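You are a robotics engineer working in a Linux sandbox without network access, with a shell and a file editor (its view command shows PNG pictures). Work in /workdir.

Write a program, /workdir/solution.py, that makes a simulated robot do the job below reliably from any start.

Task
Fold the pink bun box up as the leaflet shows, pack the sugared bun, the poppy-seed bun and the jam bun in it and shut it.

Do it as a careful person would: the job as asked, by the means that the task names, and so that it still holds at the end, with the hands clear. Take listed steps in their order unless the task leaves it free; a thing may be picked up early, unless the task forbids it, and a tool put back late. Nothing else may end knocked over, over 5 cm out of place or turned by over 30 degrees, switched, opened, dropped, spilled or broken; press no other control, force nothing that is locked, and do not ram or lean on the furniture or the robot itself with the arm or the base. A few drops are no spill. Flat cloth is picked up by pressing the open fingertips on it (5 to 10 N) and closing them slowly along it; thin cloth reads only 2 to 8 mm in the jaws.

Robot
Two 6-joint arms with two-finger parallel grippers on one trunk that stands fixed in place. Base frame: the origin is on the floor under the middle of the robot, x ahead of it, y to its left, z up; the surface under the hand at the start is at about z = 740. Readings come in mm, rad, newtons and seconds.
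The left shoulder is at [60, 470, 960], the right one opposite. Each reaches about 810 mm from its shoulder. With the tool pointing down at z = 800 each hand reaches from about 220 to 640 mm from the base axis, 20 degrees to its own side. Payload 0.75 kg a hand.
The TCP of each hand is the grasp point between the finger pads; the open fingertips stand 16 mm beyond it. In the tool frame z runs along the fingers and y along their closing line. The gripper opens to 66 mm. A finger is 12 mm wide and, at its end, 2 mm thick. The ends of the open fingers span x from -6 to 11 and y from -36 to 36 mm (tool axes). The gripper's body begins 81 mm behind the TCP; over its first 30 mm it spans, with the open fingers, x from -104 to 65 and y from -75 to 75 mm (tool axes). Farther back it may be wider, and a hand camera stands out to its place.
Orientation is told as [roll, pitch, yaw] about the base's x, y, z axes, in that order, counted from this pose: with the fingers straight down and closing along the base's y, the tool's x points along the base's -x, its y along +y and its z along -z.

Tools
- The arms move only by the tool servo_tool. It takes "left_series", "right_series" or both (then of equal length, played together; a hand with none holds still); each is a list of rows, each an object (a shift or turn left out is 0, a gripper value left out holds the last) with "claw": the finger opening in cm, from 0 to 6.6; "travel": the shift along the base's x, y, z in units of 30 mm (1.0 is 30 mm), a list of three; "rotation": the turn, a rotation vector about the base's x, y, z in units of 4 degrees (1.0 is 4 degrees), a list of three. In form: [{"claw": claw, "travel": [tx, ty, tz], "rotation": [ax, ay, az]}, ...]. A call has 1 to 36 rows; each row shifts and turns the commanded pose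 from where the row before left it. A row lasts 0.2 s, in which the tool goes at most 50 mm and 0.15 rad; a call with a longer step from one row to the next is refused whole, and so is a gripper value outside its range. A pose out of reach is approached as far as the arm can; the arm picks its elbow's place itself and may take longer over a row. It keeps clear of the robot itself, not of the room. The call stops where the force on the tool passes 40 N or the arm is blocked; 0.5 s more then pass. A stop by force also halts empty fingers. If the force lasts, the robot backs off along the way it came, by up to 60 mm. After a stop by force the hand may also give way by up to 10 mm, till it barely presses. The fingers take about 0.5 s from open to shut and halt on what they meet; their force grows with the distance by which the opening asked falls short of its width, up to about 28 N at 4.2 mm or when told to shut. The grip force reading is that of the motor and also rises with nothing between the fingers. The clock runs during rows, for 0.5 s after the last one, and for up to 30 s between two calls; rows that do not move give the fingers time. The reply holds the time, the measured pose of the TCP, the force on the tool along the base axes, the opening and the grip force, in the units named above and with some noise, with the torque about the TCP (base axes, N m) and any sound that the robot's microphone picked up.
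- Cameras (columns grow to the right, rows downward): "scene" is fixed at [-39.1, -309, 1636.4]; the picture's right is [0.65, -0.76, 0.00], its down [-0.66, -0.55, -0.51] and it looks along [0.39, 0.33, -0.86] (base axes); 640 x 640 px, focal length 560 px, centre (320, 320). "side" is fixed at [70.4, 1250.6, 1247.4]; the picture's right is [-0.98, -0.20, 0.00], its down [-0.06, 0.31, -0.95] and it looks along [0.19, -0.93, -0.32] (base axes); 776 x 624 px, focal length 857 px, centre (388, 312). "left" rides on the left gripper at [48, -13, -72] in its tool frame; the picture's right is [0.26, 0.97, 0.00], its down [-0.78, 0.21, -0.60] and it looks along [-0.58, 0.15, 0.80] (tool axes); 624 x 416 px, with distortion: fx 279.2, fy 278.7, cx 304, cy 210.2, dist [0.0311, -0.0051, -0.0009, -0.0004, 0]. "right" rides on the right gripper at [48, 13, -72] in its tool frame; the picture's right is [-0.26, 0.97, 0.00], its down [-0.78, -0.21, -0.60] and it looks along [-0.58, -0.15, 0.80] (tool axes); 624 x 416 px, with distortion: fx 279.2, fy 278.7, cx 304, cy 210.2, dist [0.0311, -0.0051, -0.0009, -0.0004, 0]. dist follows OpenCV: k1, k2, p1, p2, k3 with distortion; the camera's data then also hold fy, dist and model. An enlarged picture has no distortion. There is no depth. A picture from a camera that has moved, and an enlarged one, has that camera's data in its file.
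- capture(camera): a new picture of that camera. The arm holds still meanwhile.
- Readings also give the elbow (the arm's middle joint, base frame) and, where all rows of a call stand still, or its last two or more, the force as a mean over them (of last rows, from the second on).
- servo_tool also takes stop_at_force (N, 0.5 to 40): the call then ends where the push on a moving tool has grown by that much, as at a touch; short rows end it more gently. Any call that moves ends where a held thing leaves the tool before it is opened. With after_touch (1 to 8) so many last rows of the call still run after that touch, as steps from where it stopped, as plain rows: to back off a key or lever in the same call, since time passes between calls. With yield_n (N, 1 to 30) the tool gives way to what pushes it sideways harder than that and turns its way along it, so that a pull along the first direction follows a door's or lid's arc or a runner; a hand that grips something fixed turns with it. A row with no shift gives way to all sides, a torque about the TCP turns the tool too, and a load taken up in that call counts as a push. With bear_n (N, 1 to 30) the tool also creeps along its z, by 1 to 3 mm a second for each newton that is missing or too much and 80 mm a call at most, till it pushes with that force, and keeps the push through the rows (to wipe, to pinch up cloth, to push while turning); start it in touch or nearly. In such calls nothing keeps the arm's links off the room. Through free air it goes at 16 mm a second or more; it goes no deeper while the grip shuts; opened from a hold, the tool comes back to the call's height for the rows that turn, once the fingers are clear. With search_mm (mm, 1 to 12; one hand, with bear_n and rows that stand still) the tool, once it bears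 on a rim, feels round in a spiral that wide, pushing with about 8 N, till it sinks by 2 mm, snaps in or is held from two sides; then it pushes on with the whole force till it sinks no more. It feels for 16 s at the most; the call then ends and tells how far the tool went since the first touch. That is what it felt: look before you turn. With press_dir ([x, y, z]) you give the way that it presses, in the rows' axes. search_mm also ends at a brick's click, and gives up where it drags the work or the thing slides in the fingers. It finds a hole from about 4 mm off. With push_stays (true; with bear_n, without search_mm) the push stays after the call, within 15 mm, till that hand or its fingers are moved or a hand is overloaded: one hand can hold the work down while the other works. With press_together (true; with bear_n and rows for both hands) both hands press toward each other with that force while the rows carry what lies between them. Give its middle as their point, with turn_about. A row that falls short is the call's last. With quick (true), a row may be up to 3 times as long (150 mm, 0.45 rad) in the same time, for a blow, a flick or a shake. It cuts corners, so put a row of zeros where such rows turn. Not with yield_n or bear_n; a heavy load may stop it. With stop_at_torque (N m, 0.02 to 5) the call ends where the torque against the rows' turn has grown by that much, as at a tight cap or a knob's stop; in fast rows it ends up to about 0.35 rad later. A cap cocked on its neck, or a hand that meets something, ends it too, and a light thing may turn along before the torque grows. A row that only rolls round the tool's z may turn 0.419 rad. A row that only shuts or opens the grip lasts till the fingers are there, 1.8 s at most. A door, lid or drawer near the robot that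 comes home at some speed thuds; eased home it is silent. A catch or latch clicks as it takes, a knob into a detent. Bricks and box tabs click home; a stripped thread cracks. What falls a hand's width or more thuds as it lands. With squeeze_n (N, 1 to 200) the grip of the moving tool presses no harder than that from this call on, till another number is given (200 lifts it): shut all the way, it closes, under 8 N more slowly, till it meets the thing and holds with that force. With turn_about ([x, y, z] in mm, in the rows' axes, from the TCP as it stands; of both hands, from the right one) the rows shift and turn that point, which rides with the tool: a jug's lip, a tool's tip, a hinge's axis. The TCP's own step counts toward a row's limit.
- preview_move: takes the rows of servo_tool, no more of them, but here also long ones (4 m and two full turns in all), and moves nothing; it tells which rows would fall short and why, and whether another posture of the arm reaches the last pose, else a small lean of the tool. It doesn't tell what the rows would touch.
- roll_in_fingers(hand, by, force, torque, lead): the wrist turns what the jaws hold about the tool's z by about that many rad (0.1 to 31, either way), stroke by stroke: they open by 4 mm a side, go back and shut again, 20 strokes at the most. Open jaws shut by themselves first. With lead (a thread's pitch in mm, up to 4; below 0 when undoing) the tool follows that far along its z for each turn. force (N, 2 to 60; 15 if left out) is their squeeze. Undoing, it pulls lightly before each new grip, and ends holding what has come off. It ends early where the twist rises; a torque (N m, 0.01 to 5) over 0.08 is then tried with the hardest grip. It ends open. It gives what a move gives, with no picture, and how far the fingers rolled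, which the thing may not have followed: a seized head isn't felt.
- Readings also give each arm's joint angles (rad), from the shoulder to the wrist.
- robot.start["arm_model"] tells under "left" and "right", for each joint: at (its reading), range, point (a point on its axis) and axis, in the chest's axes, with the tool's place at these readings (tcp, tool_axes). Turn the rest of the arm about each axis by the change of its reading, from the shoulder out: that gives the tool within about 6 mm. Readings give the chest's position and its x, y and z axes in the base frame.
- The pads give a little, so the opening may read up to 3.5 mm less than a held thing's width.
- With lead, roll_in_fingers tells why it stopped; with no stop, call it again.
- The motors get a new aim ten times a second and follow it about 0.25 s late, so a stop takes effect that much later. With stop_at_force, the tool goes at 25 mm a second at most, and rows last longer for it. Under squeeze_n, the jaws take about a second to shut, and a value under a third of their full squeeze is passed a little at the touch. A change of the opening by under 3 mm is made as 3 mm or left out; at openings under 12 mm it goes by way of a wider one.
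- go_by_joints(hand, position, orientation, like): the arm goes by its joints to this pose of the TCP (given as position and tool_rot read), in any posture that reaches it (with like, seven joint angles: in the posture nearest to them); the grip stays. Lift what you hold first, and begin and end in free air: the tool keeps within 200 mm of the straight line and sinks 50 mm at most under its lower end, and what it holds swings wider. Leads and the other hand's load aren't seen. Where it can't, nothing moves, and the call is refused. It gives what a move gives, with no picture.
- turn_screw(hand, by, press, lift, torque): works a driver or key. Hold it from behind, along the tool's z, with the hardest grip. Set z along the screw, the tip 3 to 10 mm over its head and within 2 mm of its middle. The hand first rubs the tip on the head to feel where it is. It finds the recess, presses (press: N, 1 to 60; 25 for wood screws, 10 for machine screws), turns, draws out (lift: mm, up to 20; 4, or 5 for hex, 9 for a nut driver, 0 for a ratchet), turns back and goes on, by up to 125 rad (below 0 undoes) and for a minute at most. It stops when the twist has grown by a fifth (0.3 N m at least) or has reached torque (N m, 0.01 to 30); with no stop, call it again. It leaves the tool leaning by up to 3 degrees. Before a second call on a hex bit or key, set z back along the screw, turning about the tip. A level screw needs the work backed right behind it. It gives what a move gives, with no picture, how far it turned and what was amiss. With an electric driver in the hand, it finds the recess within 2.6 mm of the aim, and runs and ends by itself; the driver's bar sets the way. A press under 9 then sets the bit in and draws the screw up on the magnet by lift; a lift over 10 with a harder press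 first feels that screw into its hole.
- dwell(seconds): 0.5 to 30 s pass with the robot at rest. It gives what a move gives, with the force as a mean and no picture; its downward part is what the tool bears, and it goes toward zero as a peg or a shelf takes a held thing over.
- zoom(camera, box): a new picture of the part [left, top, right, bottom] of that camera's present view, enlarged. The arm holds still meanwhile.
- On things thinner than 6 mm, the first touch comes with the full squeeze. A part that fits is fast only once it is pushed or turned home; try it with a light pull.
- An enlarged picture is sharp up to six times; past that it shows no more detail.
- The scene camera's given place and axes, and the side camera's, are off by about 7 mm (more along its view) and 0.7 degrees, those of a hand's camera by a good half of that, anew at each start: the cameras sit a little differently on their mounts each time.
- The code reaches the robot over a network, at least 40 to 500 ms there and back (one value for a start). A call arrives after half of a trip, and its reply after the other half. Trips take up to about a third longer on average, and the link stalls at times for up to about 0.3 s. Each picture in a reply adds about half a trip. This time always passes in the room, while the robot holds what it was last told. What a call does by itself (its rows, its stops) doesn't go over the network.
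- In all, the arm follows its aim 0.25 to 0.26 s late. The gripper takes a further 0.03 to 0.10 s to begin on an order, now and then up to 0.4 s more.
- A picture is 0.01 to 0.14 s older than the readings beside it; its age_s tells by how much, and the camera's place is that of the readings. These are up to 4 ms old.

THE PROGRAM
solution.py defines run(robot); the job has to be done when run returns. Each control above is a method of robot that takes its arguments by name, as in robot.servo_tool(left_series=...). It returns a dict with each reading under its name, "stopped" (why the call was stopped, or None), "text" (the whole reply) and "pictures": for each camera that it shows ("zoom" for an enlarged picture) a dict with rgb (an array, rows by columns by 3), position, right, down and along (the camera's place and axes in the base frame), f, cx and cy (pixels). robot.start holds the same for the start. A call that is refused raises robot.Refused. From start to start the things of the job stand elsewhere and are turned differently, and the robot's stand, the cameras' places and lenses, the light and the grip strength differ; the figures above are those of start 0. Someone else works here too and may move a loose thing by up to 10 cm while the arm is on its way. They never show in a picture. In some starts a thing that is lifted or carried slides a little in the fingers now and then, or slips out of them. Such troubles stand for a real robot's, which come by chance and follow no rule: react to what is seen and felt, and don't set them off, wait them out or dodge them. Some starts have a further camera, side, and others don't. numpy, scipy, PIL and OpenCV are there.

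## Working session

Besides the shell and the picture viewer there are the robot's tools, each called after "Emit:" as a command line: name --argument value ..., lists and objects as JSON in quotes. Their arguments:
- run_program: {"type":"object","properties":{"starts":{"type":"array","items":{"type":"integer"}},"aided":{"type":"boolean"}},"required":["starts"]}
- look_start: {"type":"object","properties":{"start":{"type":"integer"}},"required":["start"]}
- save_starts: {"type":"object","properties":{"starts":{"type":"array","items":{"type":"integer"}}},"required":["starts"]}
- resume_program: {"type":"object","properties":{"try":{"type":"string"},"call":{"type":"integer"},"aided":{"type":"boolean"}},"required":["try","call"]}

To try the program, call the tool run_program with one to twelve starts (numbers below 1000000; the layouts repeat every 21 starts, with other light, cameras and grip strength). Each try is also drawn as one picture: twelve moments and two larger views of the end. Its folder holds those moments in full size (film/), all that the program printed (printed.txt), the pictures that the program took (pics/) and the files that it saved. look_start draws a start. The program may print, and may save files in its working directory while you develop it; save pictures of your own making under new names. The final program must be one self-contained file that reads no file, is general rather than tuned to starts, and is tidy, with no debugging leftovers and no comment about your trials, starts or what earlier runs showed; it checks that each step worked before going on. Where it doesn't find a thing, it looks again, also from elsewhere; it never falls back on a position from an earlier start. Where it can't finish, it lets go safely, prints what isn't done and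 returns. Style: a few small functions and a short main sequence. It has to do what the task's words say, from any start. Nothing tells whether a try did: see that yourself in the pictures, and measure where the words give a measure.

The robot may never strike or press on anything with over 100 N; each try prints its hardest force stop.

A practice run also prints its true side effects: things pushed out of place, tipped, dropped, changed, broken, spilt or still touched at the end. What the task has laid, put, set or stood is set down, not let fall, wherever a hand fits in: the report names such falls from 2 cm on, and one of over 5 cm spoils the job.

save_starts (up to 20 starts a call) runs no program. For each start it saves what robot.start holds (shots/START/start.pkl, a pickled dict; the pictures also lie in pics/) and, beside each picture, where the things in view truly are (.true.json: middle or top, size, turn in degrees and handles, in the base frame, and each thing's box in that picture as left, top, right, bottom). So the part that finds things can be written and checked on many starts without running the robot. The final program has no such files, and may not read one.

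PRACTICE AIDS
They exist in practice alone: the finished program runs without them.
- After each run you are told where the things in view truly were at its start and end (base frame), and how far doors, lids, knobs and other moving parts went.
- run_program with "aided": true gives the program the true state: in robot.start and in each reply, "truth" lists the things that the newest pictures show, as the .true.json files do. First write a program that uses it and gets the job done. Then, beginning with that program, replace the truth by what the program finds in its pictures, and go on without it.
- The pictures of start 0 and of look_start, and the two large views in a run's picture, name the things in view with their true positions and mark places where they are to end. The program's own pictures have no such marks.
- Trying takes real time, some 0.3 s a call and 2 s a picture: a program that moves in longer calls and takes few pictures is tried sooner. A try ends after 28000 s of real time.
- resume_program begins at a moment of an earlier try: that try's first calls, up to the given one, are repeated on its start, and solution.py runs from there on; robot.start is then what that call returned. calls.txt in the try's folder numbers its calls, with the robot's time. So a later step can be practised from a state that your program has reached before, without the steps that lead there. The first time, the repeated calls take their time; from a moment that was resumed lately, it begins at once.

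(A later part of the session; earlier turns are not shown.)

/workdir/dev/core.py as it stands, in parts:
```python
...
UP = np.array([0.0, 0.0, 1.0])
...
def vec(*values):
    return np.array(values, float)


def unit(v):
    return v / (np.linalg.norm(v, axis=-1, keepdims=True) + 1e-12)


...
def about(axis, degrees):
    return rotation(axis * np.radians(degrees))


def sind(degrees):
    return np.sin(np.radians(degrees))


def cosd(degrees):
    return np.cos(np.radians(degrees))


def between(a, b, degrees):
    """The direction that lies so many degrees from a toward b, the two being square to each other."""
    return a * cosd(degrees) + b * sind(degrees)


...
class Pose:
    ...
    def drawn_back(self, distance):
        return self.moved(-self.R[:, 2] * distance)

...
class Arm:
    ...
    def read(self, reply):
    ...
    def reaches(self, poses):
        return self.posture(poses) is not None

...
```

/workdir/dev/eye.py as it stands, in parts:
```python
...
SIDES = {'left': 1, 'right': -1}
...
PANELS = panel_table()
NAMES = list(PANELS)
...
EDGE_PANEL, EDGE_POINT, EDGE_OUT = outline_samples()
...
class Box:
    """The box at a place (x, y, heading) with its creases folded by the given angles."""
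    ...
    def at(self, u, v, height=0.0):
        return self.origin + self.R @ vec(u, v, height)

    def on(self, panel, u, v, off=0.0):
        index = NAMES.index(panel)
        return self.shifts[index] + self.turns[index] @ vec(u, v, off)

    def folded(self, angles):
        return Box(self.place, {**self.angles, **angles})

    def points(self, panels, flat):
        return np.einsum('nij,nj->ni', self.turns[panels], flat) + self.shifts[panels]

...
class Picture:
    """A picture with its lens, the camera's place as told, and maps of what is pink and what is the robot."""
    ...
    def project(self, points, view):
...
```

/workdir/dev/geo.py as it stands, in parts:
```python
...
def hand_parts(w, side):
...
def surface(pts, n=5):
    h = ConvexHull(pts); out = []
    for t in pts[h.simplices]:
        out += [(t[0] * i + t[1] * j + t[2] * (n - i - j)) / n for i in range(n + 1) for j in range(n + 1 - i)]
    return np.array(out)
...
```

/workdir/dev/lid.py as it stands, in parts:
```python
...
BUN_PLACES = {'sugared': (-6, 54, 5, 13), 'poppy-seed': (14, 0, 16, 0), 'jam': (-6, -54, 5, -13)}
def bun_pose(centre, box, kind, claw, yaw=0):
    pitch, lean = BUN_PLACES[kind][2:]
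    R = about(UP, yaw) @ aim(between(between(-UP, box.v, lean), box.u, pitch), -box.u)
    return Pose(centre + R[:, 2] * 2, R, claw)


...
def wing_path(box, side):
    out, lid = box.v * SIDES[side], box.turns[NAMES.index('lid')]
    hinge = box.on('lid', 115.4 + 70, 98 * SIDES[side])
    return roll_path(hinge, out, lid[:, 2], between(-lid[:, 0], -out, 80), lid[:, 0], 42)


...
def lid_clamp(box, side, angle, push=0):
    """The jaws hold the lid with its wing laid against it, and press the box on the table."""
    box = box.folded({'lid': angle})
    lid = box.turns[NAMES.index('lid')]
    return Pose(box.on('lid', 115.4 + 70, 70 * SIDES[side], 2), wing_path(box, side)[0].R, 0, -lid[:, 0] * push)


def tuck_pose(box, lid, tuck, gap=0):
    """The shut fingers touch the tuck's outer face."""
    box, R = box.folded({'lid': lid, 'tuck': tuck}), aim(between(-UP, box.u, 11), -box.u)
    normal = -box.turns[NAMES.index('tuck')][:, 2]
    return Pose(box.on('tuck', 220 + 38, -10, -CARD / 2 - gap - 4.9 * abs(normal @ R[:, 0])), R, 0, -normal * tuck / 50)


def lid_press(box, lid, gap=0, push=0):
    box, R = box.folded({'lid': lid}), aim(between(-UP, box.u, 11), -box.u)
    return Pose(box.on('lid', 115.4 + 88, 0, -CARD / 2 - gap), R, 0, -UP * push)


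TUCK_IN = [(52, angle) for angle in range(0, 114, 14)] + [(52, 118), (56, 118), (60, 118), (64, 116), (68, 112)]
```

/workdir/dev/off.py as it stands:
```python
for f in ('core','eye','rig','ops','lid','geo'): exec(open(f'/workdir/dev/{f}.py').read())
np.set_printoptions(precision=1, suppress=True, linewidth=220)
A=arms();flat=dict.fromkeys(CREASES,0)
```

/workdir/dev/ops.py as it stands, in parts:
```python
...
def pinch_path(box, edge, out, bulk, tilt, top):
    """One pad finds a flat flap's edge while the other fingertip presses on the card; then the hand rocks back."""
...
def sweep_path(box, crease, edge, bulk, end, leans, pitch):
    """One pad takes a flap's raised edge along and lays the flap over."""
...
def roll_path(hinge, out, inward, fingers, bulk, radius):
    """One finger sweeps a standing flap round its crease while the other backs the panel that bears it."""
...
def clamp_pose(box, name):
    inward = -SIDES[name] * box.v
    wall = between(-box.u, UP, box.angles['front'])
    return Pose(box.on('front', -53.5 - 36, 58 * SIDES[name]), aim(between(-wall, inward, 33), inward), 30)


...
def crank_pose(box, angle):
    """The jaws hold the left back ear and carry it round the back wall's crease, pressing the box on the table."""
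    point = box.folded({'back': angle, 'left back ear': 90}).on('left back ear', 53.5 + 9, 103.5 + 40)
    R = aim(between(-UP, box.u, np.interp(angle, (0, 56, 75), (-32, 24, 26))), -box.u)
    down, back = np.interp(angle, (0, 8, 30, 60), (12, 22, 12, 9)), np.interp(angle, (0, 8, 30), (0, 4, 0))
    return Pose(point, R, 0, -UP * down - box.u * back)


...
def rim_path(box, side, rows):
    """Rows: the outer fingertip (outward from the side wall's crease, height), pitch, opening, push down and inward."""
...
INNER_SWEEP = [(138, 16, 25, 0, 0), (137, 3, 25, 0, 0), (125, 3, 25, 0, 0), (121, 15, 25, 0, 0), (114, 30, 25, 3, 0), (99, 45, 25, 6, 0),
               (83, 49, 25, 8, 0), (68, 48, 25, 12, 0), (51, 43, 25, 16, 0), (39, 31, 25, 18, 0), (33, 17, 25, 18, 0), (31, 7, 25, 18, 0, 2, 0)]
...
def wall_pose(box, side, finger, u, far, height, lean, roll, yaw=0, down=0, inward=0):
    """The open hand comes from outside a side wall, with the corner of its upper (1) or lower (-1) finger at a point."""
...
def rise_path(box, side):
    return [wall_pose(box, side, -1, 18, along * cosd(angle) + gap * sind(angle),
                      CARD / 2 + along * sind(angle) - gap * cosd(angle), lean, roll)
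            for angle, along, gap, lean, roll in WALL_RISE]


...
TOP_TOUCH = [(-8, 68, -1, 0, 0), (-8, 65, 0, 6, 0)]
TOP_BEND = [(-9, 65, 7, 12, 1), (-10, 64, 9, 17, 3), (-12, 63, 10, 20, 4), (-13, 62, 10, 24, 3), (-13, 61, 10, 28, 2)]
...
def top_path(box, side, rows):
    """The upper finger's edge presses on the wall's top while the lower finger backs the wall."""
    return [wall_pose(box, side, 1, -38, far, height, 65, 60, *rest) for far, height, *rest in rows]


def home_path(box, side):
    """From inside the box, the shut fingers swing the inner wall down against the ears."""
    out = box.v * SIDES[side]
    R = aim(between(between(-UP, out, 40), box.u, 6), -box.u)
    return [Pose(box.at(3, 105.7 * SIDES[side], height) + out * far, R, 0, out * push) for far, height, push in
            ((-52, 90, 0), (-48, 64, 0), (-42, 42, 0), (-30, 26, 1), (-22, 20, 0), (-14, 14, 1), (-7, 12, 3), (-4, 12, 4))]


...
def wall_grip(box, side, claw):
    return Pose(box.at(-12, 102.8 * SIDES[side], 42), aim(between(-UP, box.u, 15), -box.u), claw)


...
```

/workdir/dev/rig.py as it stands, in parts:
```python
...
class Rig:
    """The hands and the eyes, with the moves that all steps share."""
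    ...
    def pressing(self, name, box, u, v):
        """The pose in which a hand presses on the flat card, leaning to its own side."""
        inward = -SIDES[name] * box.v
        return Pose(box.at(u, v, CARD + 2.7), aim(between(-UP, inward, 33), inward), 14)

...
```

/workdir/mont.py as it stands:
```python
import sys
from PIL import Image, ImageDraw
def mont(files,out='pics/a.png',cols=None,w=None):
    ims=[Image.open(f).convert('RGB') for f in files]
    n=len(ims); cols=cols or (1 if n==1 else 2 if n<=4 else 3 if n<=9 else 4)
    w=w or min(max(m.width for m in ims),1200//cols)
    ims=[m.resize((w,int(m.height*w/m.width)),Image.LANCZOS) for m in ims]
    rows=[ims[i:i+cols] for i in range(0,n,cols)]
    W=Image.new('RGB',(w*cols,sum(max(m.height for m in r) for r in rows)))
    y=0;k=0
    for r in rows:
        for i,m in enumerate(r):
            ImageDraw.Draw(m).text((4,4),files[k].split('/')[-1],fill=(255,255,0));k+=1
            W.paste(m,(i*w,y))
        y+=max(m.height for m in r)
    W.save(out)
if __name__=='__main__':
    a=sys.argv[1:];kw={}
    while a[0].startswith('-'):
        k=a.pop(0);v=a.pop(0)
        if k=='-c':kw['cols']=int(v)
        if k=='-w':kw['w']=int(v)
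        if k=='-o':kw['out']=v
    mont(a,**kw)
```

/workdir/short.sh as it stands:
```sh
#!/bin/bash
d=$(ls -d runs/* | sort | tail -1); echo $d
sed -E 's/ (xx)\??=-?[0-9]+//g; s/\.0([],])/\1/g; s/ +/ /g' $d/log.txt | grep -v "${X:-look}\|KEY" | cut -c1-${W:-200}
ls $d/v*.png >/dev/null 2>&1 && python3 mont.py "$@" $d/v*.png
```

Emit:
resume_program --try "081_start10" --call 626 --aided true

```text
start 10: the program ran to its end; ended at 1104 s after 23 calls; force stops 0; side effects: none; picture: runs/082_start10/film.png
truly, at the start (base frame, mm): pink bun box middle [320.0, 189.0, 741.0], turned -112.0 degrees; sugared bun middle [425.0, -267.0, 762.0], turned -126.0 degrees; pink bun box inside top [324.0, 188.0, 742.0], turned -112.0 degrees; poppy-seed bun middle [357.0, -216.0, 762.0], turned -57.0 degrees; jam bun middle [289.0, -165.0, 762.0], turned 14.0 degrees; bun platter middle [357.0, -216.0, 745.0], turned 54.0 degrees; pink bun box right inner wall middle [244.0, 1.0, 741.0], turned to 0.0 degrees (shut 90.0, open 0.0); pink bun box right outer wall middle [269.0, 62.0, 741.0], turned to -0.0 degrees (shut 90.0, open 0.0); pink bun box right front ear middle [196.0, 102.0, 741.0], turned to -0.0 degrees (shut 90.0, open 0.0); pink bun box right wall top middle [256.0, 31.0, 741.0], turned to 0.0 degrees (shut 90.0, open 0.0); pink bun box right back ear middle [349.0, 40.0, 741.0], turned to 0.0 degrees (shut 90.0, open 0.0); pink bun box front wall middle [242.0, 221.0, 741.0], turned to 0.0 degrees (shut 90.0, open 0.0); pink bun box right lid wing middle [432.0, 14.0, 741.0], turned to 0.0 degrees (shut 90.0, open 0.0); pink bun box back wall middle [399.0, 157.0, 741.0], turned to -0.0 degrees (shut 90.0, open 0.0); pink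 bun box lid middle [476.0, 126.0, 741.0], turned to -0.0 degrees (shut 90.0, open 0.0); pink bun box left front ear middle [291.0, 338.0, 741.0], turned to -0.0 degrees (shut 90.0, open 0.0)
truly, at the end (base frame, mm): pink bun box middle [356.0, 42.0, 741.0], turned -98.0 degrees; pink bun box right wall top middle [343.0, -61.0, 803.0], turned to 94.0 degrees (shut 90.0, open 0.0); pink bun box right outer wall middle [342.0, -63.0, 772.0], turned to 89.6 degrees (shut 90.0, open 0.0); pink bun box right inner wall middle [343.0, -58.0, 772.0], turned to 85.3 degrees (shut 90.0, open 0.0); pink bun box right lid wing middle [344.0, -49.0, 778.0], turned to 103.2 degrees (shut 90.0, open 0.0); pink bun box lid middle [356.0, 42.0, 801.0], turned to 91.1 degrees (shut 90.0, open 0.0); pink bun box front wall middle [303.0, 49.0, 772.0], turned to 89.2 degrees (shut 90.0, open 0.0); pink bun box tuck flap middle [305.0, 49.0, 771.0], turned to 88.5 degrees (shut 90.0, open 0.0); bun platter middle [357.0, -216.0, 745.0], turned 53.0 degrees; pink bun box left wall top middle [370.0, 145.0, 803.0], turned to 85.6 degrees (shut 90.0, open 0.0); pink bun box back wall middle [409.0, 35.0, 772.0], turned to 91.1 degrees (shut 90.0, open 0.0); pink bun box left lid wing middle [369.0, 136.0, 778.0], turned to 97.7 degrees (shut 90.0, open 0.0); pink bun box left front ear middle [340.0, 149.0, 771.0], turned to 89.5 degrees (shut 90.0, open 0.0); pink bun box left inner wall middle [370.0, 142.0, 773.0], turned to 93.7 degrees (shut 90.0, open 0.0); pink bun box left outer wall middle [370.0, 147.0, 772.0], turned to 89.6 degrees (shut 90.0, open 0.0); kefir jar lid middle [370.0, -482.0, 747.0], turned 90.0 degrees
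truly, parts that move: pink bun box right inner wall turns from 90 (shut) to 0 (open) degrees: 0 at the start, 0 to 85.3 on the way, 85.3 at the end; pink bun box right outer wall turns from 90 (shut) to 0 (open) degrees: -0 at the start, -0 to 90 on the way, 89.6 at the end; pink bun box right front ear turns from 90 (shut) to 0 (open) degrees: -0 at the start, -0 to 89.6 on the way, 89.6 at the end; pink bun box right wall top turns from 90 (shut) to 0 (open) degrees: 0 at the start, 0 to 94.9 on the way, 94 at the end; pink bun box right back ear turns from 90 (shut) to 0 (open) degrees: 0 at the start, 0 to 89.6 on the way, 89.6 at the end; pink bun box front wall turns from 90 (shut) to 0 (open) degrees: 0 at the start, 0 to 90.7 on the way, 89.2 at the end; pink bun box right lid wing turns from 90 (shut) to 0 (open) degrees: 0 at the start, 0 to 172 on the way, 103.2 at the end; pink bun box back wall turns from 90 (shut) to 0 (open) degrees: -0 at the start, -0 to 91.2 on the way, 91.1 at the end
```

```bash
cd /workdir && X="zzz" W=240 ./short.sh
```

```text
runs/082_start10
== shut
 look left True 69 / 73 [358.3 41.5 -6.1] front=91 back=91 lid=69 tuck=105 lw=96 lbe=90 lfe=90 lo=90 lt=86 li=90 rw=172 rbe=90 rfe=90 ro=89 rt=95 ri=85
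off t=1057 l tip[ -8.8 -1.8 142.8] off[-1.2 -0.8 0.6] F[-1. 0.5 -0.7] w0.0 r tip[-14.1 -64.2 86.2] off[ 0.2 0.5 -0.3] F[-0.5 -0.8 1.8] w5.2 | [358, 41, 741] -7 t0 front=89.6 back=91.2 lid=67.2 tuck=104.8 lw=97.7 rw=172.0
on t=1060 l tip[-25.4 -0.2 98.6] off[ 4.1 -0.2 3.7] F[ 2.7 -3.1 0. ] w0.0 r tip[-12.6 -64.8 85.7] off[ 1.7 -0.1 -0.7] F[-0.6 -0.2 2. ] w5.2 | [360, 40, 741] -7 t0 front=89.1 back=91.1 lid=67.8 tuck=104.1 lw=97.7 rw=172.0
open t=1061 l tip[-24.6 -1.3 99.1] off[ 4.9 -1.3 4.2] F[ 2.8 -3.9 1.9] w0.0 r tip[-11. -64.6 89.2] off[3.3 0.1 2.8] F[ 0.2 -0.2 0.5] w12.4 | [360, 40, 741] -7 t0 front=89.1 back=91.1 lid=67.3 tuck=104.2 lw=97.7 rw=172.0
back t=1063 l tip[-24.6 -1.3 99.1] off[ 4.9 -1.3 4.2] F[ 2.8 -3. 1.9] w0.0 r tip[-17.6 -79.7 85.5] off[-1.9 -0.1 -1.9] F[ 0.2 0.8 -2.6] w12.4 | [360, 40, 741] -7 t0 front=89.1 back=91.0 lid=67.4 tuck=104.1 lw=97.7 rw=150.7
back t=1064 l tip[-24.7 -1.3 99.1] off[ 4.8 -1.3 4.2] F[ 2. -2.8 1. ] w0.0 r tip[-18.8 -95.4 88.2] off[-1.6 -0.9 -0.2] F[-1.5 -1.1 0.7] w12.4 | [360, 40, 741] -7 t0 front=89.0 back=91.0 lid=67.3 tuck=104.1 lw=97.7 rw=114.4
back t=1066 l tip[-24.8 -1.3 99. ] off[ 4.7 -1.3 4.1] F[ 1.6 -3.4 1.2] w0.0 r tip[ -19.1 -110.2 88.3] off[-0.4 -0.8 -1. ] F[ 0.1 -0.1 -1. ] w12.4 | [360, 40, 741] -7 t0 front=89.0 back=91.1 lid=67.4 tuck=104.1 lw=97.7 rw=103.3
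back t=1068 l tip[-25. -1.2 99. ] off[ 4.6 -1.2 4.1] F[ 2.5 -2.1 0.3] w0.0 r tip[ -21.2 -153.5 91. ] off[ 1.9 0.6 -1.1] F[ 0.1 0. -1.9] w12.4 | [360, 40, 741] -7 t0 front=89.0 back=91.1 lid=67.4 tuck=104.1 lw=97.7 rw=103.3
72 t=1070 l tip[-28.9 -0.1 92.3] off[ 2.6 -0.1 3. ] F[0.6 0.4 0. ] w0.0 | [358, 41, 741] -7 t0 front=89.1 back=91.2 lid=71.5 tuck=102.9 lw=97.7 rw=103.3
78 t=1072 l tip[-32.5 0.5 82. ] off[1.4 0.5 1.6] F[-1.3 -0.5 -1.2] w0.0 | [357, 41, 741] -7 t0 front=89.3 back=91.2 lid=78.3 tuck=99.3 lw=97.7 rw=103.2
84 t=1073 l tip[-33. 0. 70.3] off[ 2.3 0. -1. ] F[ 2.2 -3.2 -0.4] w0.0 | [357, 41, 741] -7 t0 front=89.3 back=91.2 lid=85.5 tuck=93.9 lw=97.7 rw=103.2
89 t=1075 l tip[-33.7 1.6 61.9] off[ 1.9 1.6 -1.8] F[ 2.3 -3.3 0.7] w0.0 | [357, 42, 741] -8 t0 front=89.2 back=91.2 lid=90.8 tuck=88.8 lw=97.7 rw=103.2
90 t=1076 l tip[-34.1 2. 61.7] off[ 1.6 2. -0.4] F[ 0.9 -1. 1.5] w0.0 | [357, 42, 741] -8 t0 front=89.2 back=91.2 lid=90.9 tuck=88.7 lw=97.7 rw=103.2
90 t=1077 l tip[-34.4 1.3 61.3] off[ 1.3 1.3 -0.8] F[-0.1 1.2 2.4] w0.0 | [356, 42, 741] -8 t0 front=89.2 back=91.2 lid=91.1 tuck=88.5 lw=97.7 rw=103.2
held t=1088 l tip[-34.4 1.4 61.2] off[ 1.2 1.4 -0.9] F[-0.3 0.7 3.6] w0.0 | [356, 42, 741] -8 t0 front=89.2 back=91.2 lid=91.1 tuck=88.5 lw=97.7 rw=103.2
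off t=1091 l tip[-34.9 2. 143.2] off[2.2 2. 1.1] F[ 2.3 -2.4 -0.4] w0.0 | [356, 42, 741] -8 t0 front=89.2 back=91.1 lid=91.1 tuck=88.5 lw=97.7 rw=103.2
off t=1102 l tip[-35.6 2. 143.1] off[1.5 2. 1.1] F[ 1.5 -2.1 -0.3] w0.0 | [356, 42, 741] -8 t0 front=89.2 back=91.1 lid=91.1 tuck=88.5 lw=97.7 rw=103.2
CHEAT lid 91.1 69
CHEAT tuck 88.5 105
CHEAT right wing 103.2 172
TRUE [356, 42, 741] -8 t0 front=89.2 back=91.1 lid=91.1 tuck=88.5 lw=97.7 rw=103.2
CHECKPOINT shut 649
```

View /workdir/pics/a.png

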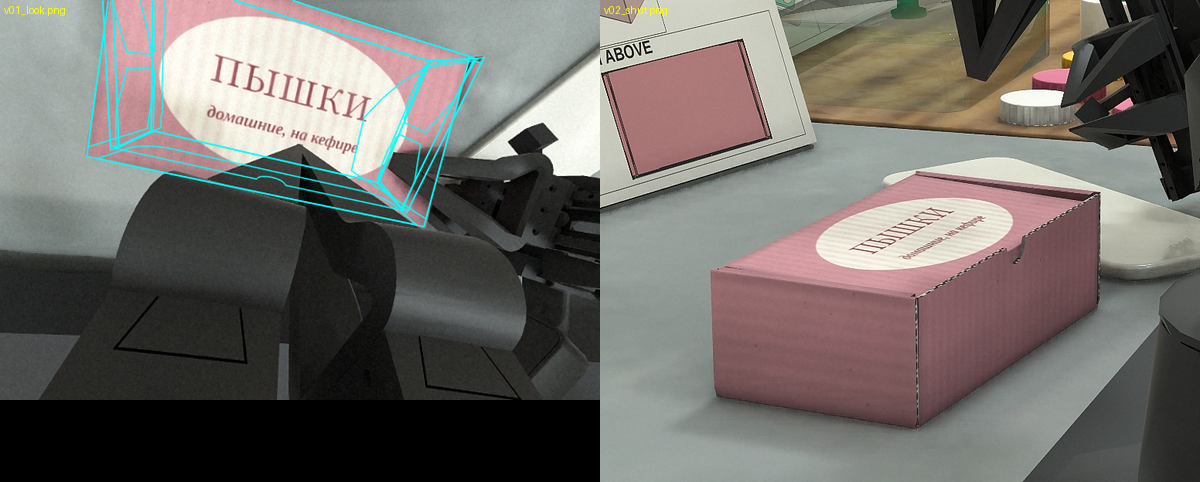

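```bash
cd /workdir && cat > dev/lay.py <<'E'
import json,glob
def things(n):
    T={}
    for f in sorted(glob.glob(f'/workdir/shots/{n}/pics/*.true.json')):
        d=json.load(open(f)); d=d if isinstance(d,list) else d['things']
        for t in d: T[t['name']]=t
    return T
E
cat > /tmp/t.py <<'E'
exec(open('/workdir/dev/off.py').read()); exec(open('/workdir/dev/lay.py').read())
ims=[]
for n in range(20):
    T=things(n); im=np.full((300,400,3),255,np.uint8)
    px=lambda P: np.round(np.c_[200-np.array(P)[:,1]/3.2, 290-(np.array(P)[:,0]-100)/2.6]).astype(np.int32)
    def blank(b,c):
        for i,(_,_,_,o) in enumerate(PANELS.values()): cv2.polylines(im,[px(b.points(np.full(len(o),i),np.c_[o,o[:,0]*0]))],True,c,1)
    for k,t in T.items():
        if k.startswith('pink') or 'size' not in t: continue
        c=vec(*t['centre']);R=about(UP,t['yaw']);P=[c+R@vec(a*t['size'][0]/2,b*t['size'][1]/2,0) for a,b in((1,1),(1,-1),(-1,-1),(-1,1))]
        cv2.polylines(im,[px(P)],True,(0,0,0),1)
        if 'bun' not in k or 'leaf' in k: cv2.putText(im,k[:10],tuple(px([c])[0]-[20,0]),0,0.3,(0,0,200))
    b=T['pink bun box']; blank(Box(vec(*b['centre'][:2],b['yaw']+90),flat),(220,170,255)); blank(Box(vec(347,190,0),flat),(200,120,0))
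    cv2.putText(im,str(n),(5,15),0,0.5,(0,0,0)); ims.append(im)
cv2.imwrite('pics/a.png',np.vstack([np.hstack(ims[i:i+4]) for i in range(0,20,4)]))
E
python3 /tmp/t.py
```

```text
(no output)
```

View /workdir/pics/a.png

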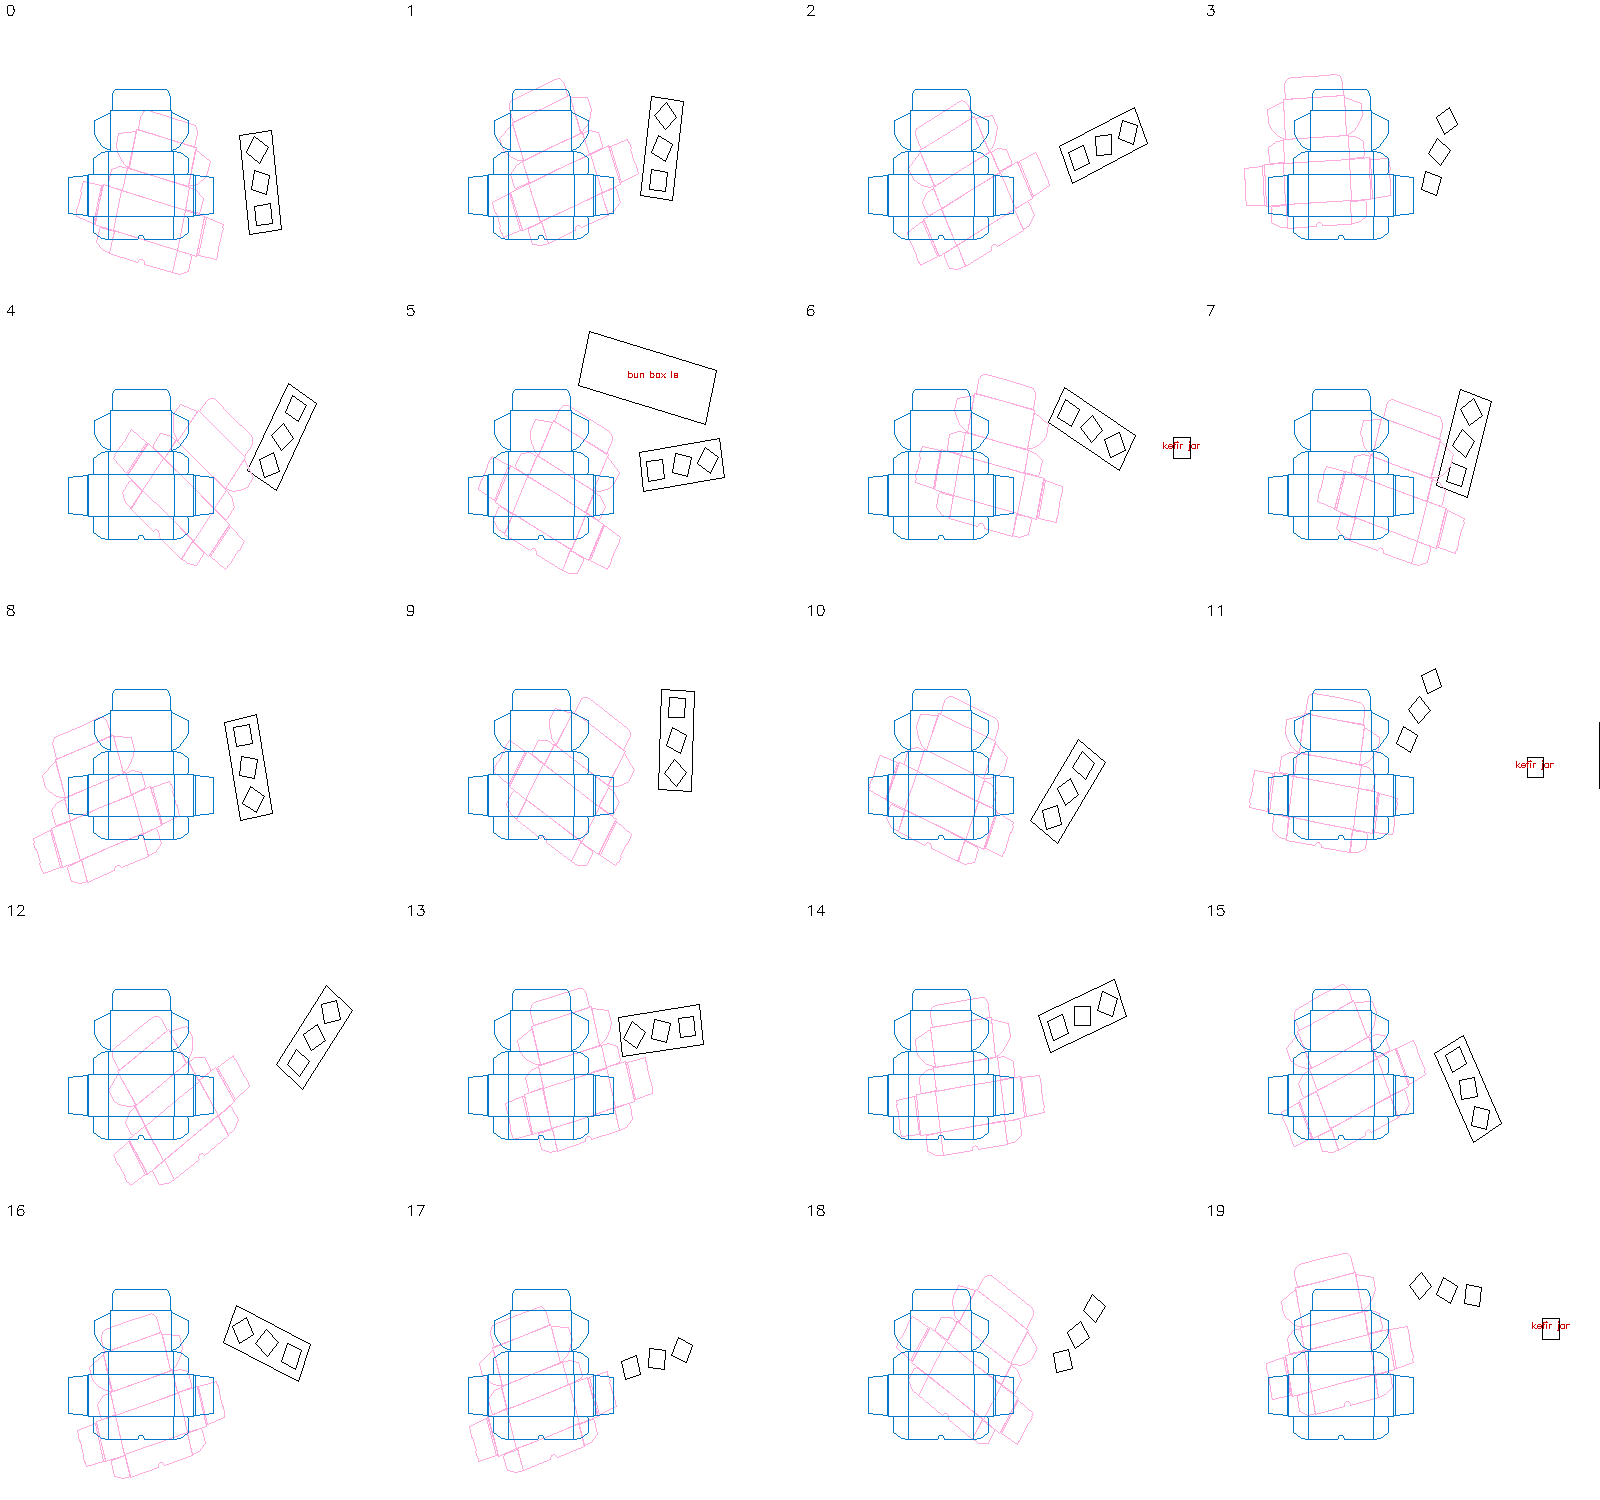

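```bash
cd /workdir && cat > /tmp/t.py <<'E'
exec(open('/workdir/dev/off.py').read()); exec(open('/workdir/dev/lay.py').read())
import pickle
ims=[]
for n in range(20):
    st=pickle.load(open(f'shots/{n}/start.pkl','rb'))
    Y,X=np.meshgrid(640-np.arange(390)*3.,np.arange(800,130,-3.))
    P=np.stack([X,Y,X*0+740],-1); im=np.zeros(X.shape+(3,),np.uint8); done=np.zeros(X.shape,bool)
    for cam in ('scene','left','right','side'):
        pic=Picture(st['pictures'][cam],cam); q=pic.project(P,pic.told).astype(np.float32)
        ok=(q>0).all(-1)&(q<vec(*pic.grey.shape[::-1])-1).all(-1)&((P-pic.told[0])@pic.told[1][:,2]>30)
        ok&=cv2.remap(pic.dark,q[...,0],q[...,1],0)==0
        w=cv2.remap(pic.rgb,q[...,0],q[...,1],1); m=ok&~done; im[m]=w[m]; done|=ok
    px=lambda P: np.round(np.c_[(640-P[:,1])/3,(800-P[:,0])/3]).astype(np.int32)
    b=Box(vec(347,190,0),flat)
    for i,(_,_,_,o) in enumerate(PANELS.values()): cv2.polylines(im,[px(b.points(np.full(len(o),i),np.c_[o,o[:,0]*0]))],True,(0,255,255),1)
    cv2.putText(im,str(n),(5,15),0,0.5,(255,255,0)); ims.append(im)
cv2.imwrite('pics/a.png',np.vstack([np.hstack(ims[i:i+4]) for i in range(0,20,4)])[...,::-1])
E
python3 /tmp/t.py
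```

```text
(no output)
```

View /workdir/pics/a.png

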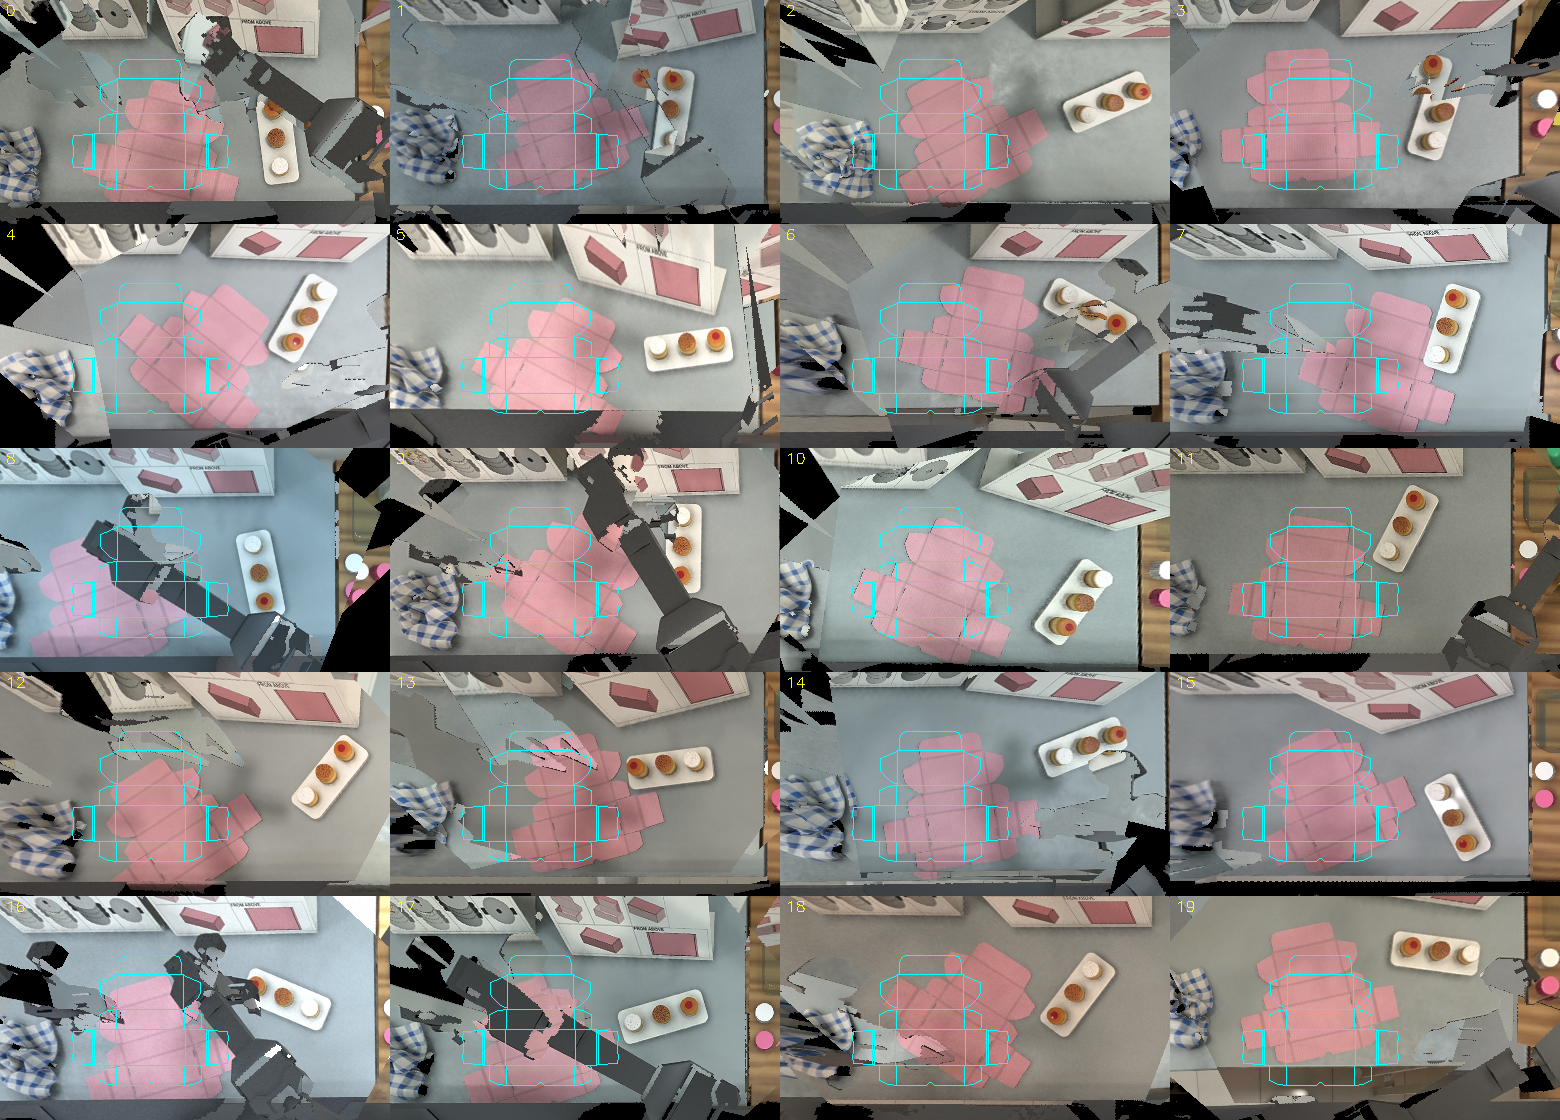

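```bash
cd /workdir && cat > dev/plan.py <<'E'
exec(open('/workdir/dev/off.py').read()); exec(open('/workdir/dev/lay.py').read())
X,Y=vec(1,0,0),vec(0,1,0)
def press(name,box,u,v): return Rig.pressing(None,name,box,u,v*SIDES[name])
def pinch(b,crease,edge,bulk,top): return sum(pinch_path(b,edge,PANELS[crease][2],bulk,-1.2,top),[])[::3]
SW=(((2, 2), 0), ((2, 30), 0), ((14, 30), 0), ((14, 30), 20), ((20, 45), 22), ((28, 48), 30))
def ear(b,side,lean):
    out,inward=b.v*SIDES[side],b.turns[NAMES.index('front')][:,2]
    return roll_path(b.on('front',-81.5,103.5*SIDES[side]),out,inward,between(-UP,-out,lean),-out,29)
def outer(b,side): return [wall_pose(b,side,-1,6,r*cosd(a),1.3+r*sind(a),38,0) for a,r in((0,78),(0,66),(40,64),(77,64),(25,85))]
def side_ops(b,side,far):
    return {side[0]+'fe':(side,[ear(b,side,l) for l in(28,38)]),side[0]+'inner':(side,[rim_path(b,side,INNER_SWEEP)]),side[0]+'outer':(side,[outer(b,side)]),
     side[0]+'rise':(side,[rise_path(b,side)+top_path(b,side,TOP_TOUCH+TOP_BEND)]),side[0]+'home':(far,[home_path(b,side)])}
def stage1(place):
    f=Box(place,flat); b=f.folded({'front':90}); r=f.folded({'front':12,'left back ear':17,'right back ear':17})
    ops={'p_lbe':('left',[pinch(f,'left back ear',(79,151.8),X,38)]),'p_rbe':('left',[pinch(f,'right back ear',(79,-151.8),X,38)]),
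     'p_ri_L':('left',[pinch(f,'right inner',(0,-231),X,35)]),'p_ri_R':('right',[pinch(f,'right inner',(0,-231),X,35)]),'p_front':('left',[pinch(f,'front',(-114.7,22),Y,28)]),
     'holdR':('right',[[press('right',f,26,76)]]),'holdL':('left',[[press('left',f,26,76)]]),
     's_front':('left',[sweep_path(r,'front',(-114.7,22),Y,158,*o) for o in SW]),'s_lbe':('left',[sweep_path(r,'left back ear',(79,151.8),X,163,*o) for o in SW[2:]]),
     's_rbe':('right',[sweep_path(r,'right back ear',(79,-151.8),X,163,*o) for o in SW[2:]]),'clampF':('left',[[clamp_pose(b,'left')]]),
     'crank':('left',[[crank_pose(b,a) for a in np.linspace(0,92,8)]]),**side_ops(b,'right','left'),'carry':('left',[[wall_grip(b,'right',0)]])}
    return ops
def stage2(place):
    b=Box(place,{**flat,'front':90,'back':88}); f=b
    ops={'takeR':('right',[[wall_grip(b,'right',0)]]),'carry':('left',[[wall_grip(b,'right',0)]]),'p_li':('left',[pinch(f,'left inner',(0,231),-X,35)]),**side_ops(b,'left','right')}
    for k in BUN_PLACES: ops[k[:3]]=('right',[[bun_pose(b.at(*BUN_PLACES[k][:2],h),b,k,0) for h in (100,14)]])
    ops['rwing']=('right',[wing_path(b,'right')+[lid_clamp(b,'right',a) for a in(0,30,68)]]); ops['lwing']=('left',[wing_path(b,'left')])
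    ops['tuck']=('left',[[tuck_pose(b,*r) for r in TUCK_IN]+[lid_press(b,68,50),lid_press(b,90)]])
    return ops
PTS={s:np.vstack(list(hand_parts(66,s).values())) for s in(1,-1)}
def stand(name,path):
    g=1e9
    for p in path:
        S=np.vstack([surface(q,2) for q in hand_parts(p.claw,SIDES[name]).values()])@p.R.T+p.tip; g=min(g,np.maximum(S[:,0]-152,S[:,2]-882).min())
    return g
def fails(ops):
    out=[]
    for k,(name,paths) in ops.items():
        ok=[i for i,p in enumerate(paths) if A[name].reaches([p[0].drawn_back(45)]+p)]
        if not ok: out.append(k)
        elif ok[0]: out.append(f'({k}{ok[0]})')
    return out
E
cat > /tmp/t.py <<'E'
exec(open('/workdir/dev/plan.py').read())
for x in (347,375):
    for y in (90,115,140,165,190,215,240): print(x,y,*fails(stage1(vec(x,y,0))))
print()
for x in (330,350,375):
    for y in (0,30,55,80,105): print(x,y,*fails(stage2(vec(x,y,0))))
E
time python3 /tmp/t.py
```

```text
347 90 p_rbe p_ri_L
347 115 p_rbe p_ri_L p_ri_R
347 140 p_rbe p_ri_L p_ri_R (s_rbe1)
347 165 p_ri_L p_ri_R (s_rbe1)
347 190 p_ri_R (s_rbe2)
347 215 p_ri_R holdR (s_rbe3)
347 240 p_ri_R holdR s_rbe
375 90 p_rbe p_ri_L p_ri_R
375 115 p_rbe p_ri_L p_ri_R (s_rbe1)
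375 140 p_rbe p_ri_L p_ri_R (s_rbe1)
375 165 p_rbe p_ri_L p_ri_R (s_rbe2)
375 190 p_ri_L p_ri_R holdR (s_rbe2)
375 215 p_ri_R holdR (s_rbe3)
375 240 p_ri_R holdR s_rbe (rfe1)

330 0 carry
330 30
330 55
330 80 sug pop jam
330 105 lhome sug pop jam
350 0 carry
350 30
350 55 sug jam
350 80 lhome sug pop jam
350 105 lhome sug pop jam
375 0 carry
375 30 carry
375 55 sug pop jam
375 80 lhome sug pop jam
375 105 lhome sug pop jam
real	0m6.283s
user	0m6.430s
sys	0m0.036s
```

```bash
cd /workdir && cat >> dev/plan.py <<'E'
def platter(n):
    T=things(n); B=np.array([T[k+' bun']['centre'][:2] for k in BUN_PLACES]); a=unit(B[0]-B[2]); return B,B.mean(0),a
def clear(n,P):
    B,c,a=platter_cache[n]; d=P[:,:2]-c; l=np.abs(np.c_[d@a,d@vec(-a[1],a[0])])-(110,32)
    g=np.maximum(np.linalg.norm(np.maximum(l,0),axis=1)-20,P[:,2]-750).min()
    return min(g,np.maximum(np.linalg.norm(P[:,None,:2]-B,axis=2).min(1)-25.5,P[:,2]-774).min())
platter_cache={n:platter(n) for n in range(20)}
_S={}
def cloud(name,path):
    out=[]
    for p in path:
        k=(name,round(p.claw))
        if k not in _S: _S[k]=np.vstack([surface(q,3) for q in hand_parts(p.claw,SIDES[name]).values()])
        W=_S[k]@p.R.T+p.tip; out.append(W[W[:,2]<800])
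    return np.vstack(out+[np.array([[0,900,900.]])])
E
cat > /tmp/t.py <<'E'
exec(open('/workdir/dev/plan.py').read())
for x,y,h in ((347,115,0),(347,140,0),(347,165,0),(347,190,0),(347,215,0),(347,190,-10),(347,190,10)):
    f=Box(vec(x,y,h),flat)
    o={'rbeR+':('right',[pinch(f,'right back ear',(79,-151.8),X,38)]),'rbeR-':('right',[pinch(f,'right back ear',(79,-151.8),-X,38)]),'riR-':('right',[pinch(f,'right inner',(0,-231),-X,35)]),'riL-':('left',[pinch(f,'right inner',(0,-231),-X,35)]),'rbeL-':('left',[pinch(f,'right back ear',(79,-151.8),-X,38)])}
    print(x,y,h,'fails',fails(o),fails(stage1(vec(x,y,h))))
    C={k:cloud(n,p[0]) for k,(n,p) in stage1(vec(x,y,h)).items()}; C['card']=f.points(EDGE_PANEL,EDGE_POINT)
    for n in range(20):
        g={k:round(clear(n,P)) for k,P in C.items()}; g={k:v for k,v in g.items() if v<12 and k!='p_ri_R'}
        if g: print('   ',n,g)
E
time python3 /tmp/t.py
```

```text
347 115 0 fails ['rbeR+', 'rbeR-', 'riR-', 'riL-', 'rbeL-'] ['p_rbe', 'p_ri_L', 'p_ri_R']
    0 {'rinner': 4, 'router': 10, 'rrise': 6}
    1 {'p_ri_L': 6, 'rinner': 1, 'router': 7, 'rrise': 6}
    3 {'p_rbe': 9, 'p_ri_L': -10, 's_rbe': 7, 'rinner': -8, 'router': -15, 'rrise': -10, 'card': -9}
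    5 {'rinner': 4, 'router': 8, 'rrise': 5}
    7 {'p_ri_L': 11, 'rinner': 3, 'router': 7, 'rrise': 4, 'card': 3}
    8 {'p_ri_L': -4, 'rinner': -8, 'router': 7, 'rrise': -1, 'card': -9}
    10 {'p_ri_L': 9, 'rinner': 4, 'card': -5}
    11 {'p_rbe': 6, 's_rbe': 5, 'card': -22}
    15 {'rinner': 9}
    17 {'p_rbe': 5, 'p_ri_L': 10, 's_rbe': 5, 'rinner': 8, 'router': -1, 'rrise': 1, 'card': -9}
347 140 0 fails ['rbeR+', 'rbeR-', 'riR-', 'riL-', 'rbeL-'] ['p_rbe', 'p_ri_L', 'p_ri_R', '(s_rbe1)']
    1 {'rinner': 9}
    3 {'p_ri_L': -10, 'rinner': -13, 'router': -9, 'rrise': -4, 'card': -20}
    5 {'rrise': 11}
    7 {'rinner': 9, 'rrise': 11}
    8 {'p_ri_L': 11, 'rinner': 4, 'rrise': 6}
    11 {'p_rbe': 6, 's_rbe': 5, 'card': -9}
    17 {'p_ri_L': 7, 'rinner': 4, 'router': 2, 'rrise': 1, 'card': -9}
347 165 0 fails ['rbeR+', 'rbeR-', 'riR-', 'riL-', 'rbeL-'] ['p_ri_L', 'p_ri_R', '(s_rbe1)']
    3 {'p_ri_L': -10, 'rinner': -14, 'router': -1, 'rrise': -2, 'card': -9}
    11 {'s_rbe': 11, 'card': -9}
    17 {'p_ri_L': 6, 'rinner': 4, 'router': 9, 'rrise': -2, 'card': -7}
347 190 0 fails ['rbeR+', 'rbeR-', 'riR-', 'riL-', 'rbeL-'] ['p_ri_R', '(s_rbe2)']
    3 {'p_ri_L': 2, 'rinner': -8, 'router': 7, 'rrise': 4, 'card': -2}
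    11 {'card': 9}
    17 {'rinner': 4, 'rrise': 6}
347 215 0 fails ['rbeR+', 'rbeR-', 'riR-', 'riL-', 'rbeL-'] ['p_ri_R', 'holdR', '(s_rbe3)']
    3 {'rinner': 4, 'rrise': 6}
347 190 -10 fails ['rbeR+', 'rbeR-', 'riR-', 'riL-', 'rbeL-'] ['p_ri_R', '(s_rbe1)']
    3 {'rrise': 6, 'card': -1}
    11 {'card': -9}
347 190 10 fails ['rbeR+', 'rbeR-', 'riR-', 'rbeL-'] ['p_ri_L', 'p_ri_R', 'holdR', '(s_rbe3)']
    3 {'p_ri_L': 2, 'rinner': -4, 'router': 7, 'rrise': 4, 'card': -3}
    11 {'s_rbe': 10, 'card': 5}
    17 {'p_ri_L': 11, 'rinner': -3, 'router': 7, 'rrise': 6}
real	0m3.871s
user	0m4.038s
sys	0m0.032s
```

```bash
cd /workdir && cat > /tmp/t.py <<'E'
exec(open('/workdir/dev/plan.py').read())
for x in (347,370):
  for h in (0,-10,-20):
    for y in (110,130,150,170,190,210,230):
        ops=stage1(vec(x,y,h)); del ops['p_ri_R']; f=Box(vec(x,y,h),flat)
        S={k:round(stand(n,p[0][::3])) for k,(n,p) in ops.items()}
        C={k:cloud(n,p[0]) for k,(n,p) in ops.items()}; P=np.vstack(list(C.values())); card=f.points(EDGE_PANEL,EDGE_POINT)
        bad=[n for n in range(20) if clear(n,P)<4 or clear(n,card)<5]
        print(x,y,h,*fails(ops),{k:v for k,v in S.items() if v<25},'platter',bad,'left edge',round(card[(card[:,0]<445),1].max()))
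E
time python3 /tmp/t.py
```

```text
347 110 0 p_rbe p_ri_L {'p_front': 23, 'carry': 17} platter [0, 1, 3, 5, 7, 8, 10, 11, 17] left edge 343
347 130 0 p_rbe p_ri_L {'p_front': 23, 'carry': 17} platter [3, 8, 11, 17] left edge 363
347 150 0 p_ri_L (s_rbe1) {'p_front': 23, 'carry': 17} platter [3, 11, 17] left edge 383
347 170 0 p_ri_L (s_rbe1) {'p_front': 23, 'carry': 17} platter [3, 11, 17] left edge 403
347 190 0 (s_rbe2) {'p_front': 23, 'carry': 17} platter [3] left edge 423
347 210 0 holdR (s_rbe3) {'p_front': 23, 'carry': 17} platter [] left edge 443
347 230 0 holdR (s_rbe3) {'p_front': 23, 'carry': 17} platter [] left edge 463
347 110 -10 p_rbe p_ri_L {'rfe': 8, 'carry': -2} platter [3, 8, 10, 11, 13, 17, 19] left edge 345
347 130 -10 p_rbe p_ri_L {'rfe': 8, 'carry': -2} platter [3, 8, 10, 11, 17] left edge 365
347 150 -10 p_ri_L {'rfe': 8, 'carry': -2} platter [3, 11] left edge 385
347 170 -10 (s_rbe1) {'rfe': 8, 'carry': -2} platter [3, 11] left edge 405
347 190 -10 (s_rbe1) {'rfe': 8, 'carry': -2} platter [3, 11] left edge 425
347 210 -10 (s_rbe2) {'rfe': 8, 'carry': -2} platter [11] left edge 445
347 230 -10 holdR (s_rbe3) crank {'rfe': 8, 'carry': -2} platter [] left edge 465
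347 110 -20 p_rbe p_ri_L crank {'rfe': -18, 'rrise': 10, 'carry': -4} platter [3, 8, 10, 11, 13, 16, 17, 19] left edge 343
347 130 -20 p_rbe crank {'rfe': -18, 'rrise': 10, 'carry': -4} platter [3, 10, 11, 13, 17, 19] left edge 363
347 150 -20 {'rfe': -18, 'rrise': 10, 'carry': -4} platter [11, 17] left edge 383
347 170 -20 crank {'rfe': -18, 'rrise': 10, 'carry': -4} platter [11] left edge 403
347 190 -20 crank {'rfe': -18, 'rrise': 10, 'carry': -4} platter [11] left edge 423
347 210 -20 (s_rbe2) crank {'rfe': -18, 'rrise': 10, 'carry': -4} platter [11] left edge 443
347 230 -20 (s_rbe3) crank {'rfe': -18, 'rrise': 10, 'carry': -4} platter [11] left edge 463
370 110 0 p_rbe p_ri_L {} platter [1, 3, 5, 7, 8, 10, 11, 17] left edge 343
370 130 0 p_rbe p_ri_L (s_rbe1) {} platter [3, 8, 11, 17] left edge 363
370 150 0 p_rbe p_ri_L (s_rbe1) {} platter [3, 11, 17] left edge 383
370 170 0 p_ri_L (s_rbe2) {} platter [3, 11, 17] left edge 403
370 190 0 (s_rbe2) {} platter [3, 17] left edge 423
370 210 0 holdR (s_rbe3) {} platter [] left edge 443
370 230 0 holdR s_rbe {} platter [] left edge 463
370 110 -10 p_rbe p_ri_L crank {'carry': 20} platter [1, 3, 7, 8, 10, 11, 13, 17, 19] left edge 345
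370 130 -10 p_rbe p_ri_L {'carry': 20} platter [3, 8, 11, 17] left edge 365
370 150 -10 p_rbe p_ri_L (s_rbe1) {'carry': 20} platter [3, 11, 17] left edge 385
370 170 -10 (s_rbe1) {'carry': 20} platter [3, 11, 17] left edge 405
370 190 -10 (s_rbe2) {'carry': 20} platter [3, 11] left edge 425
370 210 -10 (s_rbe3) {'carry': 20} platter [11] left edge 445
370 230 -10 holdR s_rbe crank {'carry': 20} platter [] left edge 465
370 110 -20 p_rbe p_ri_L crank {'rfe': 5, 'carry': 7} platter [3, 8, 10, 11, 13, 16, 17, 19] left edge 343
370 130 -20 p_rbe p_ri_L crank {'rfe': 5, 'carry': 7} platter [3, 10, 11, 13, 16, 17, 19] left edge 363
370 150 -20 crank {'rfe': 5, 'carry': 7} platter [3, 11, 19] left edge 383
370 170 -20 crank {'rfe': 5, 'carry': 7} platter [11] left edge 403
370 190 -20 (s_rbe2) crank {'rfe': 5, 'carry': 7} platter [11] left edge 423
370 210 -20 (s_rbe2) crank {'rfe': 5, 'carry': 7} platter [11] left edge 443
370 230 -20 (s_rbe3) crank (rfe1) {'rfe': 5, 'carry': 7} platter [11] left edge 463
real	0m26.498s
user	0m26.622s
sys	0m0.072s
```

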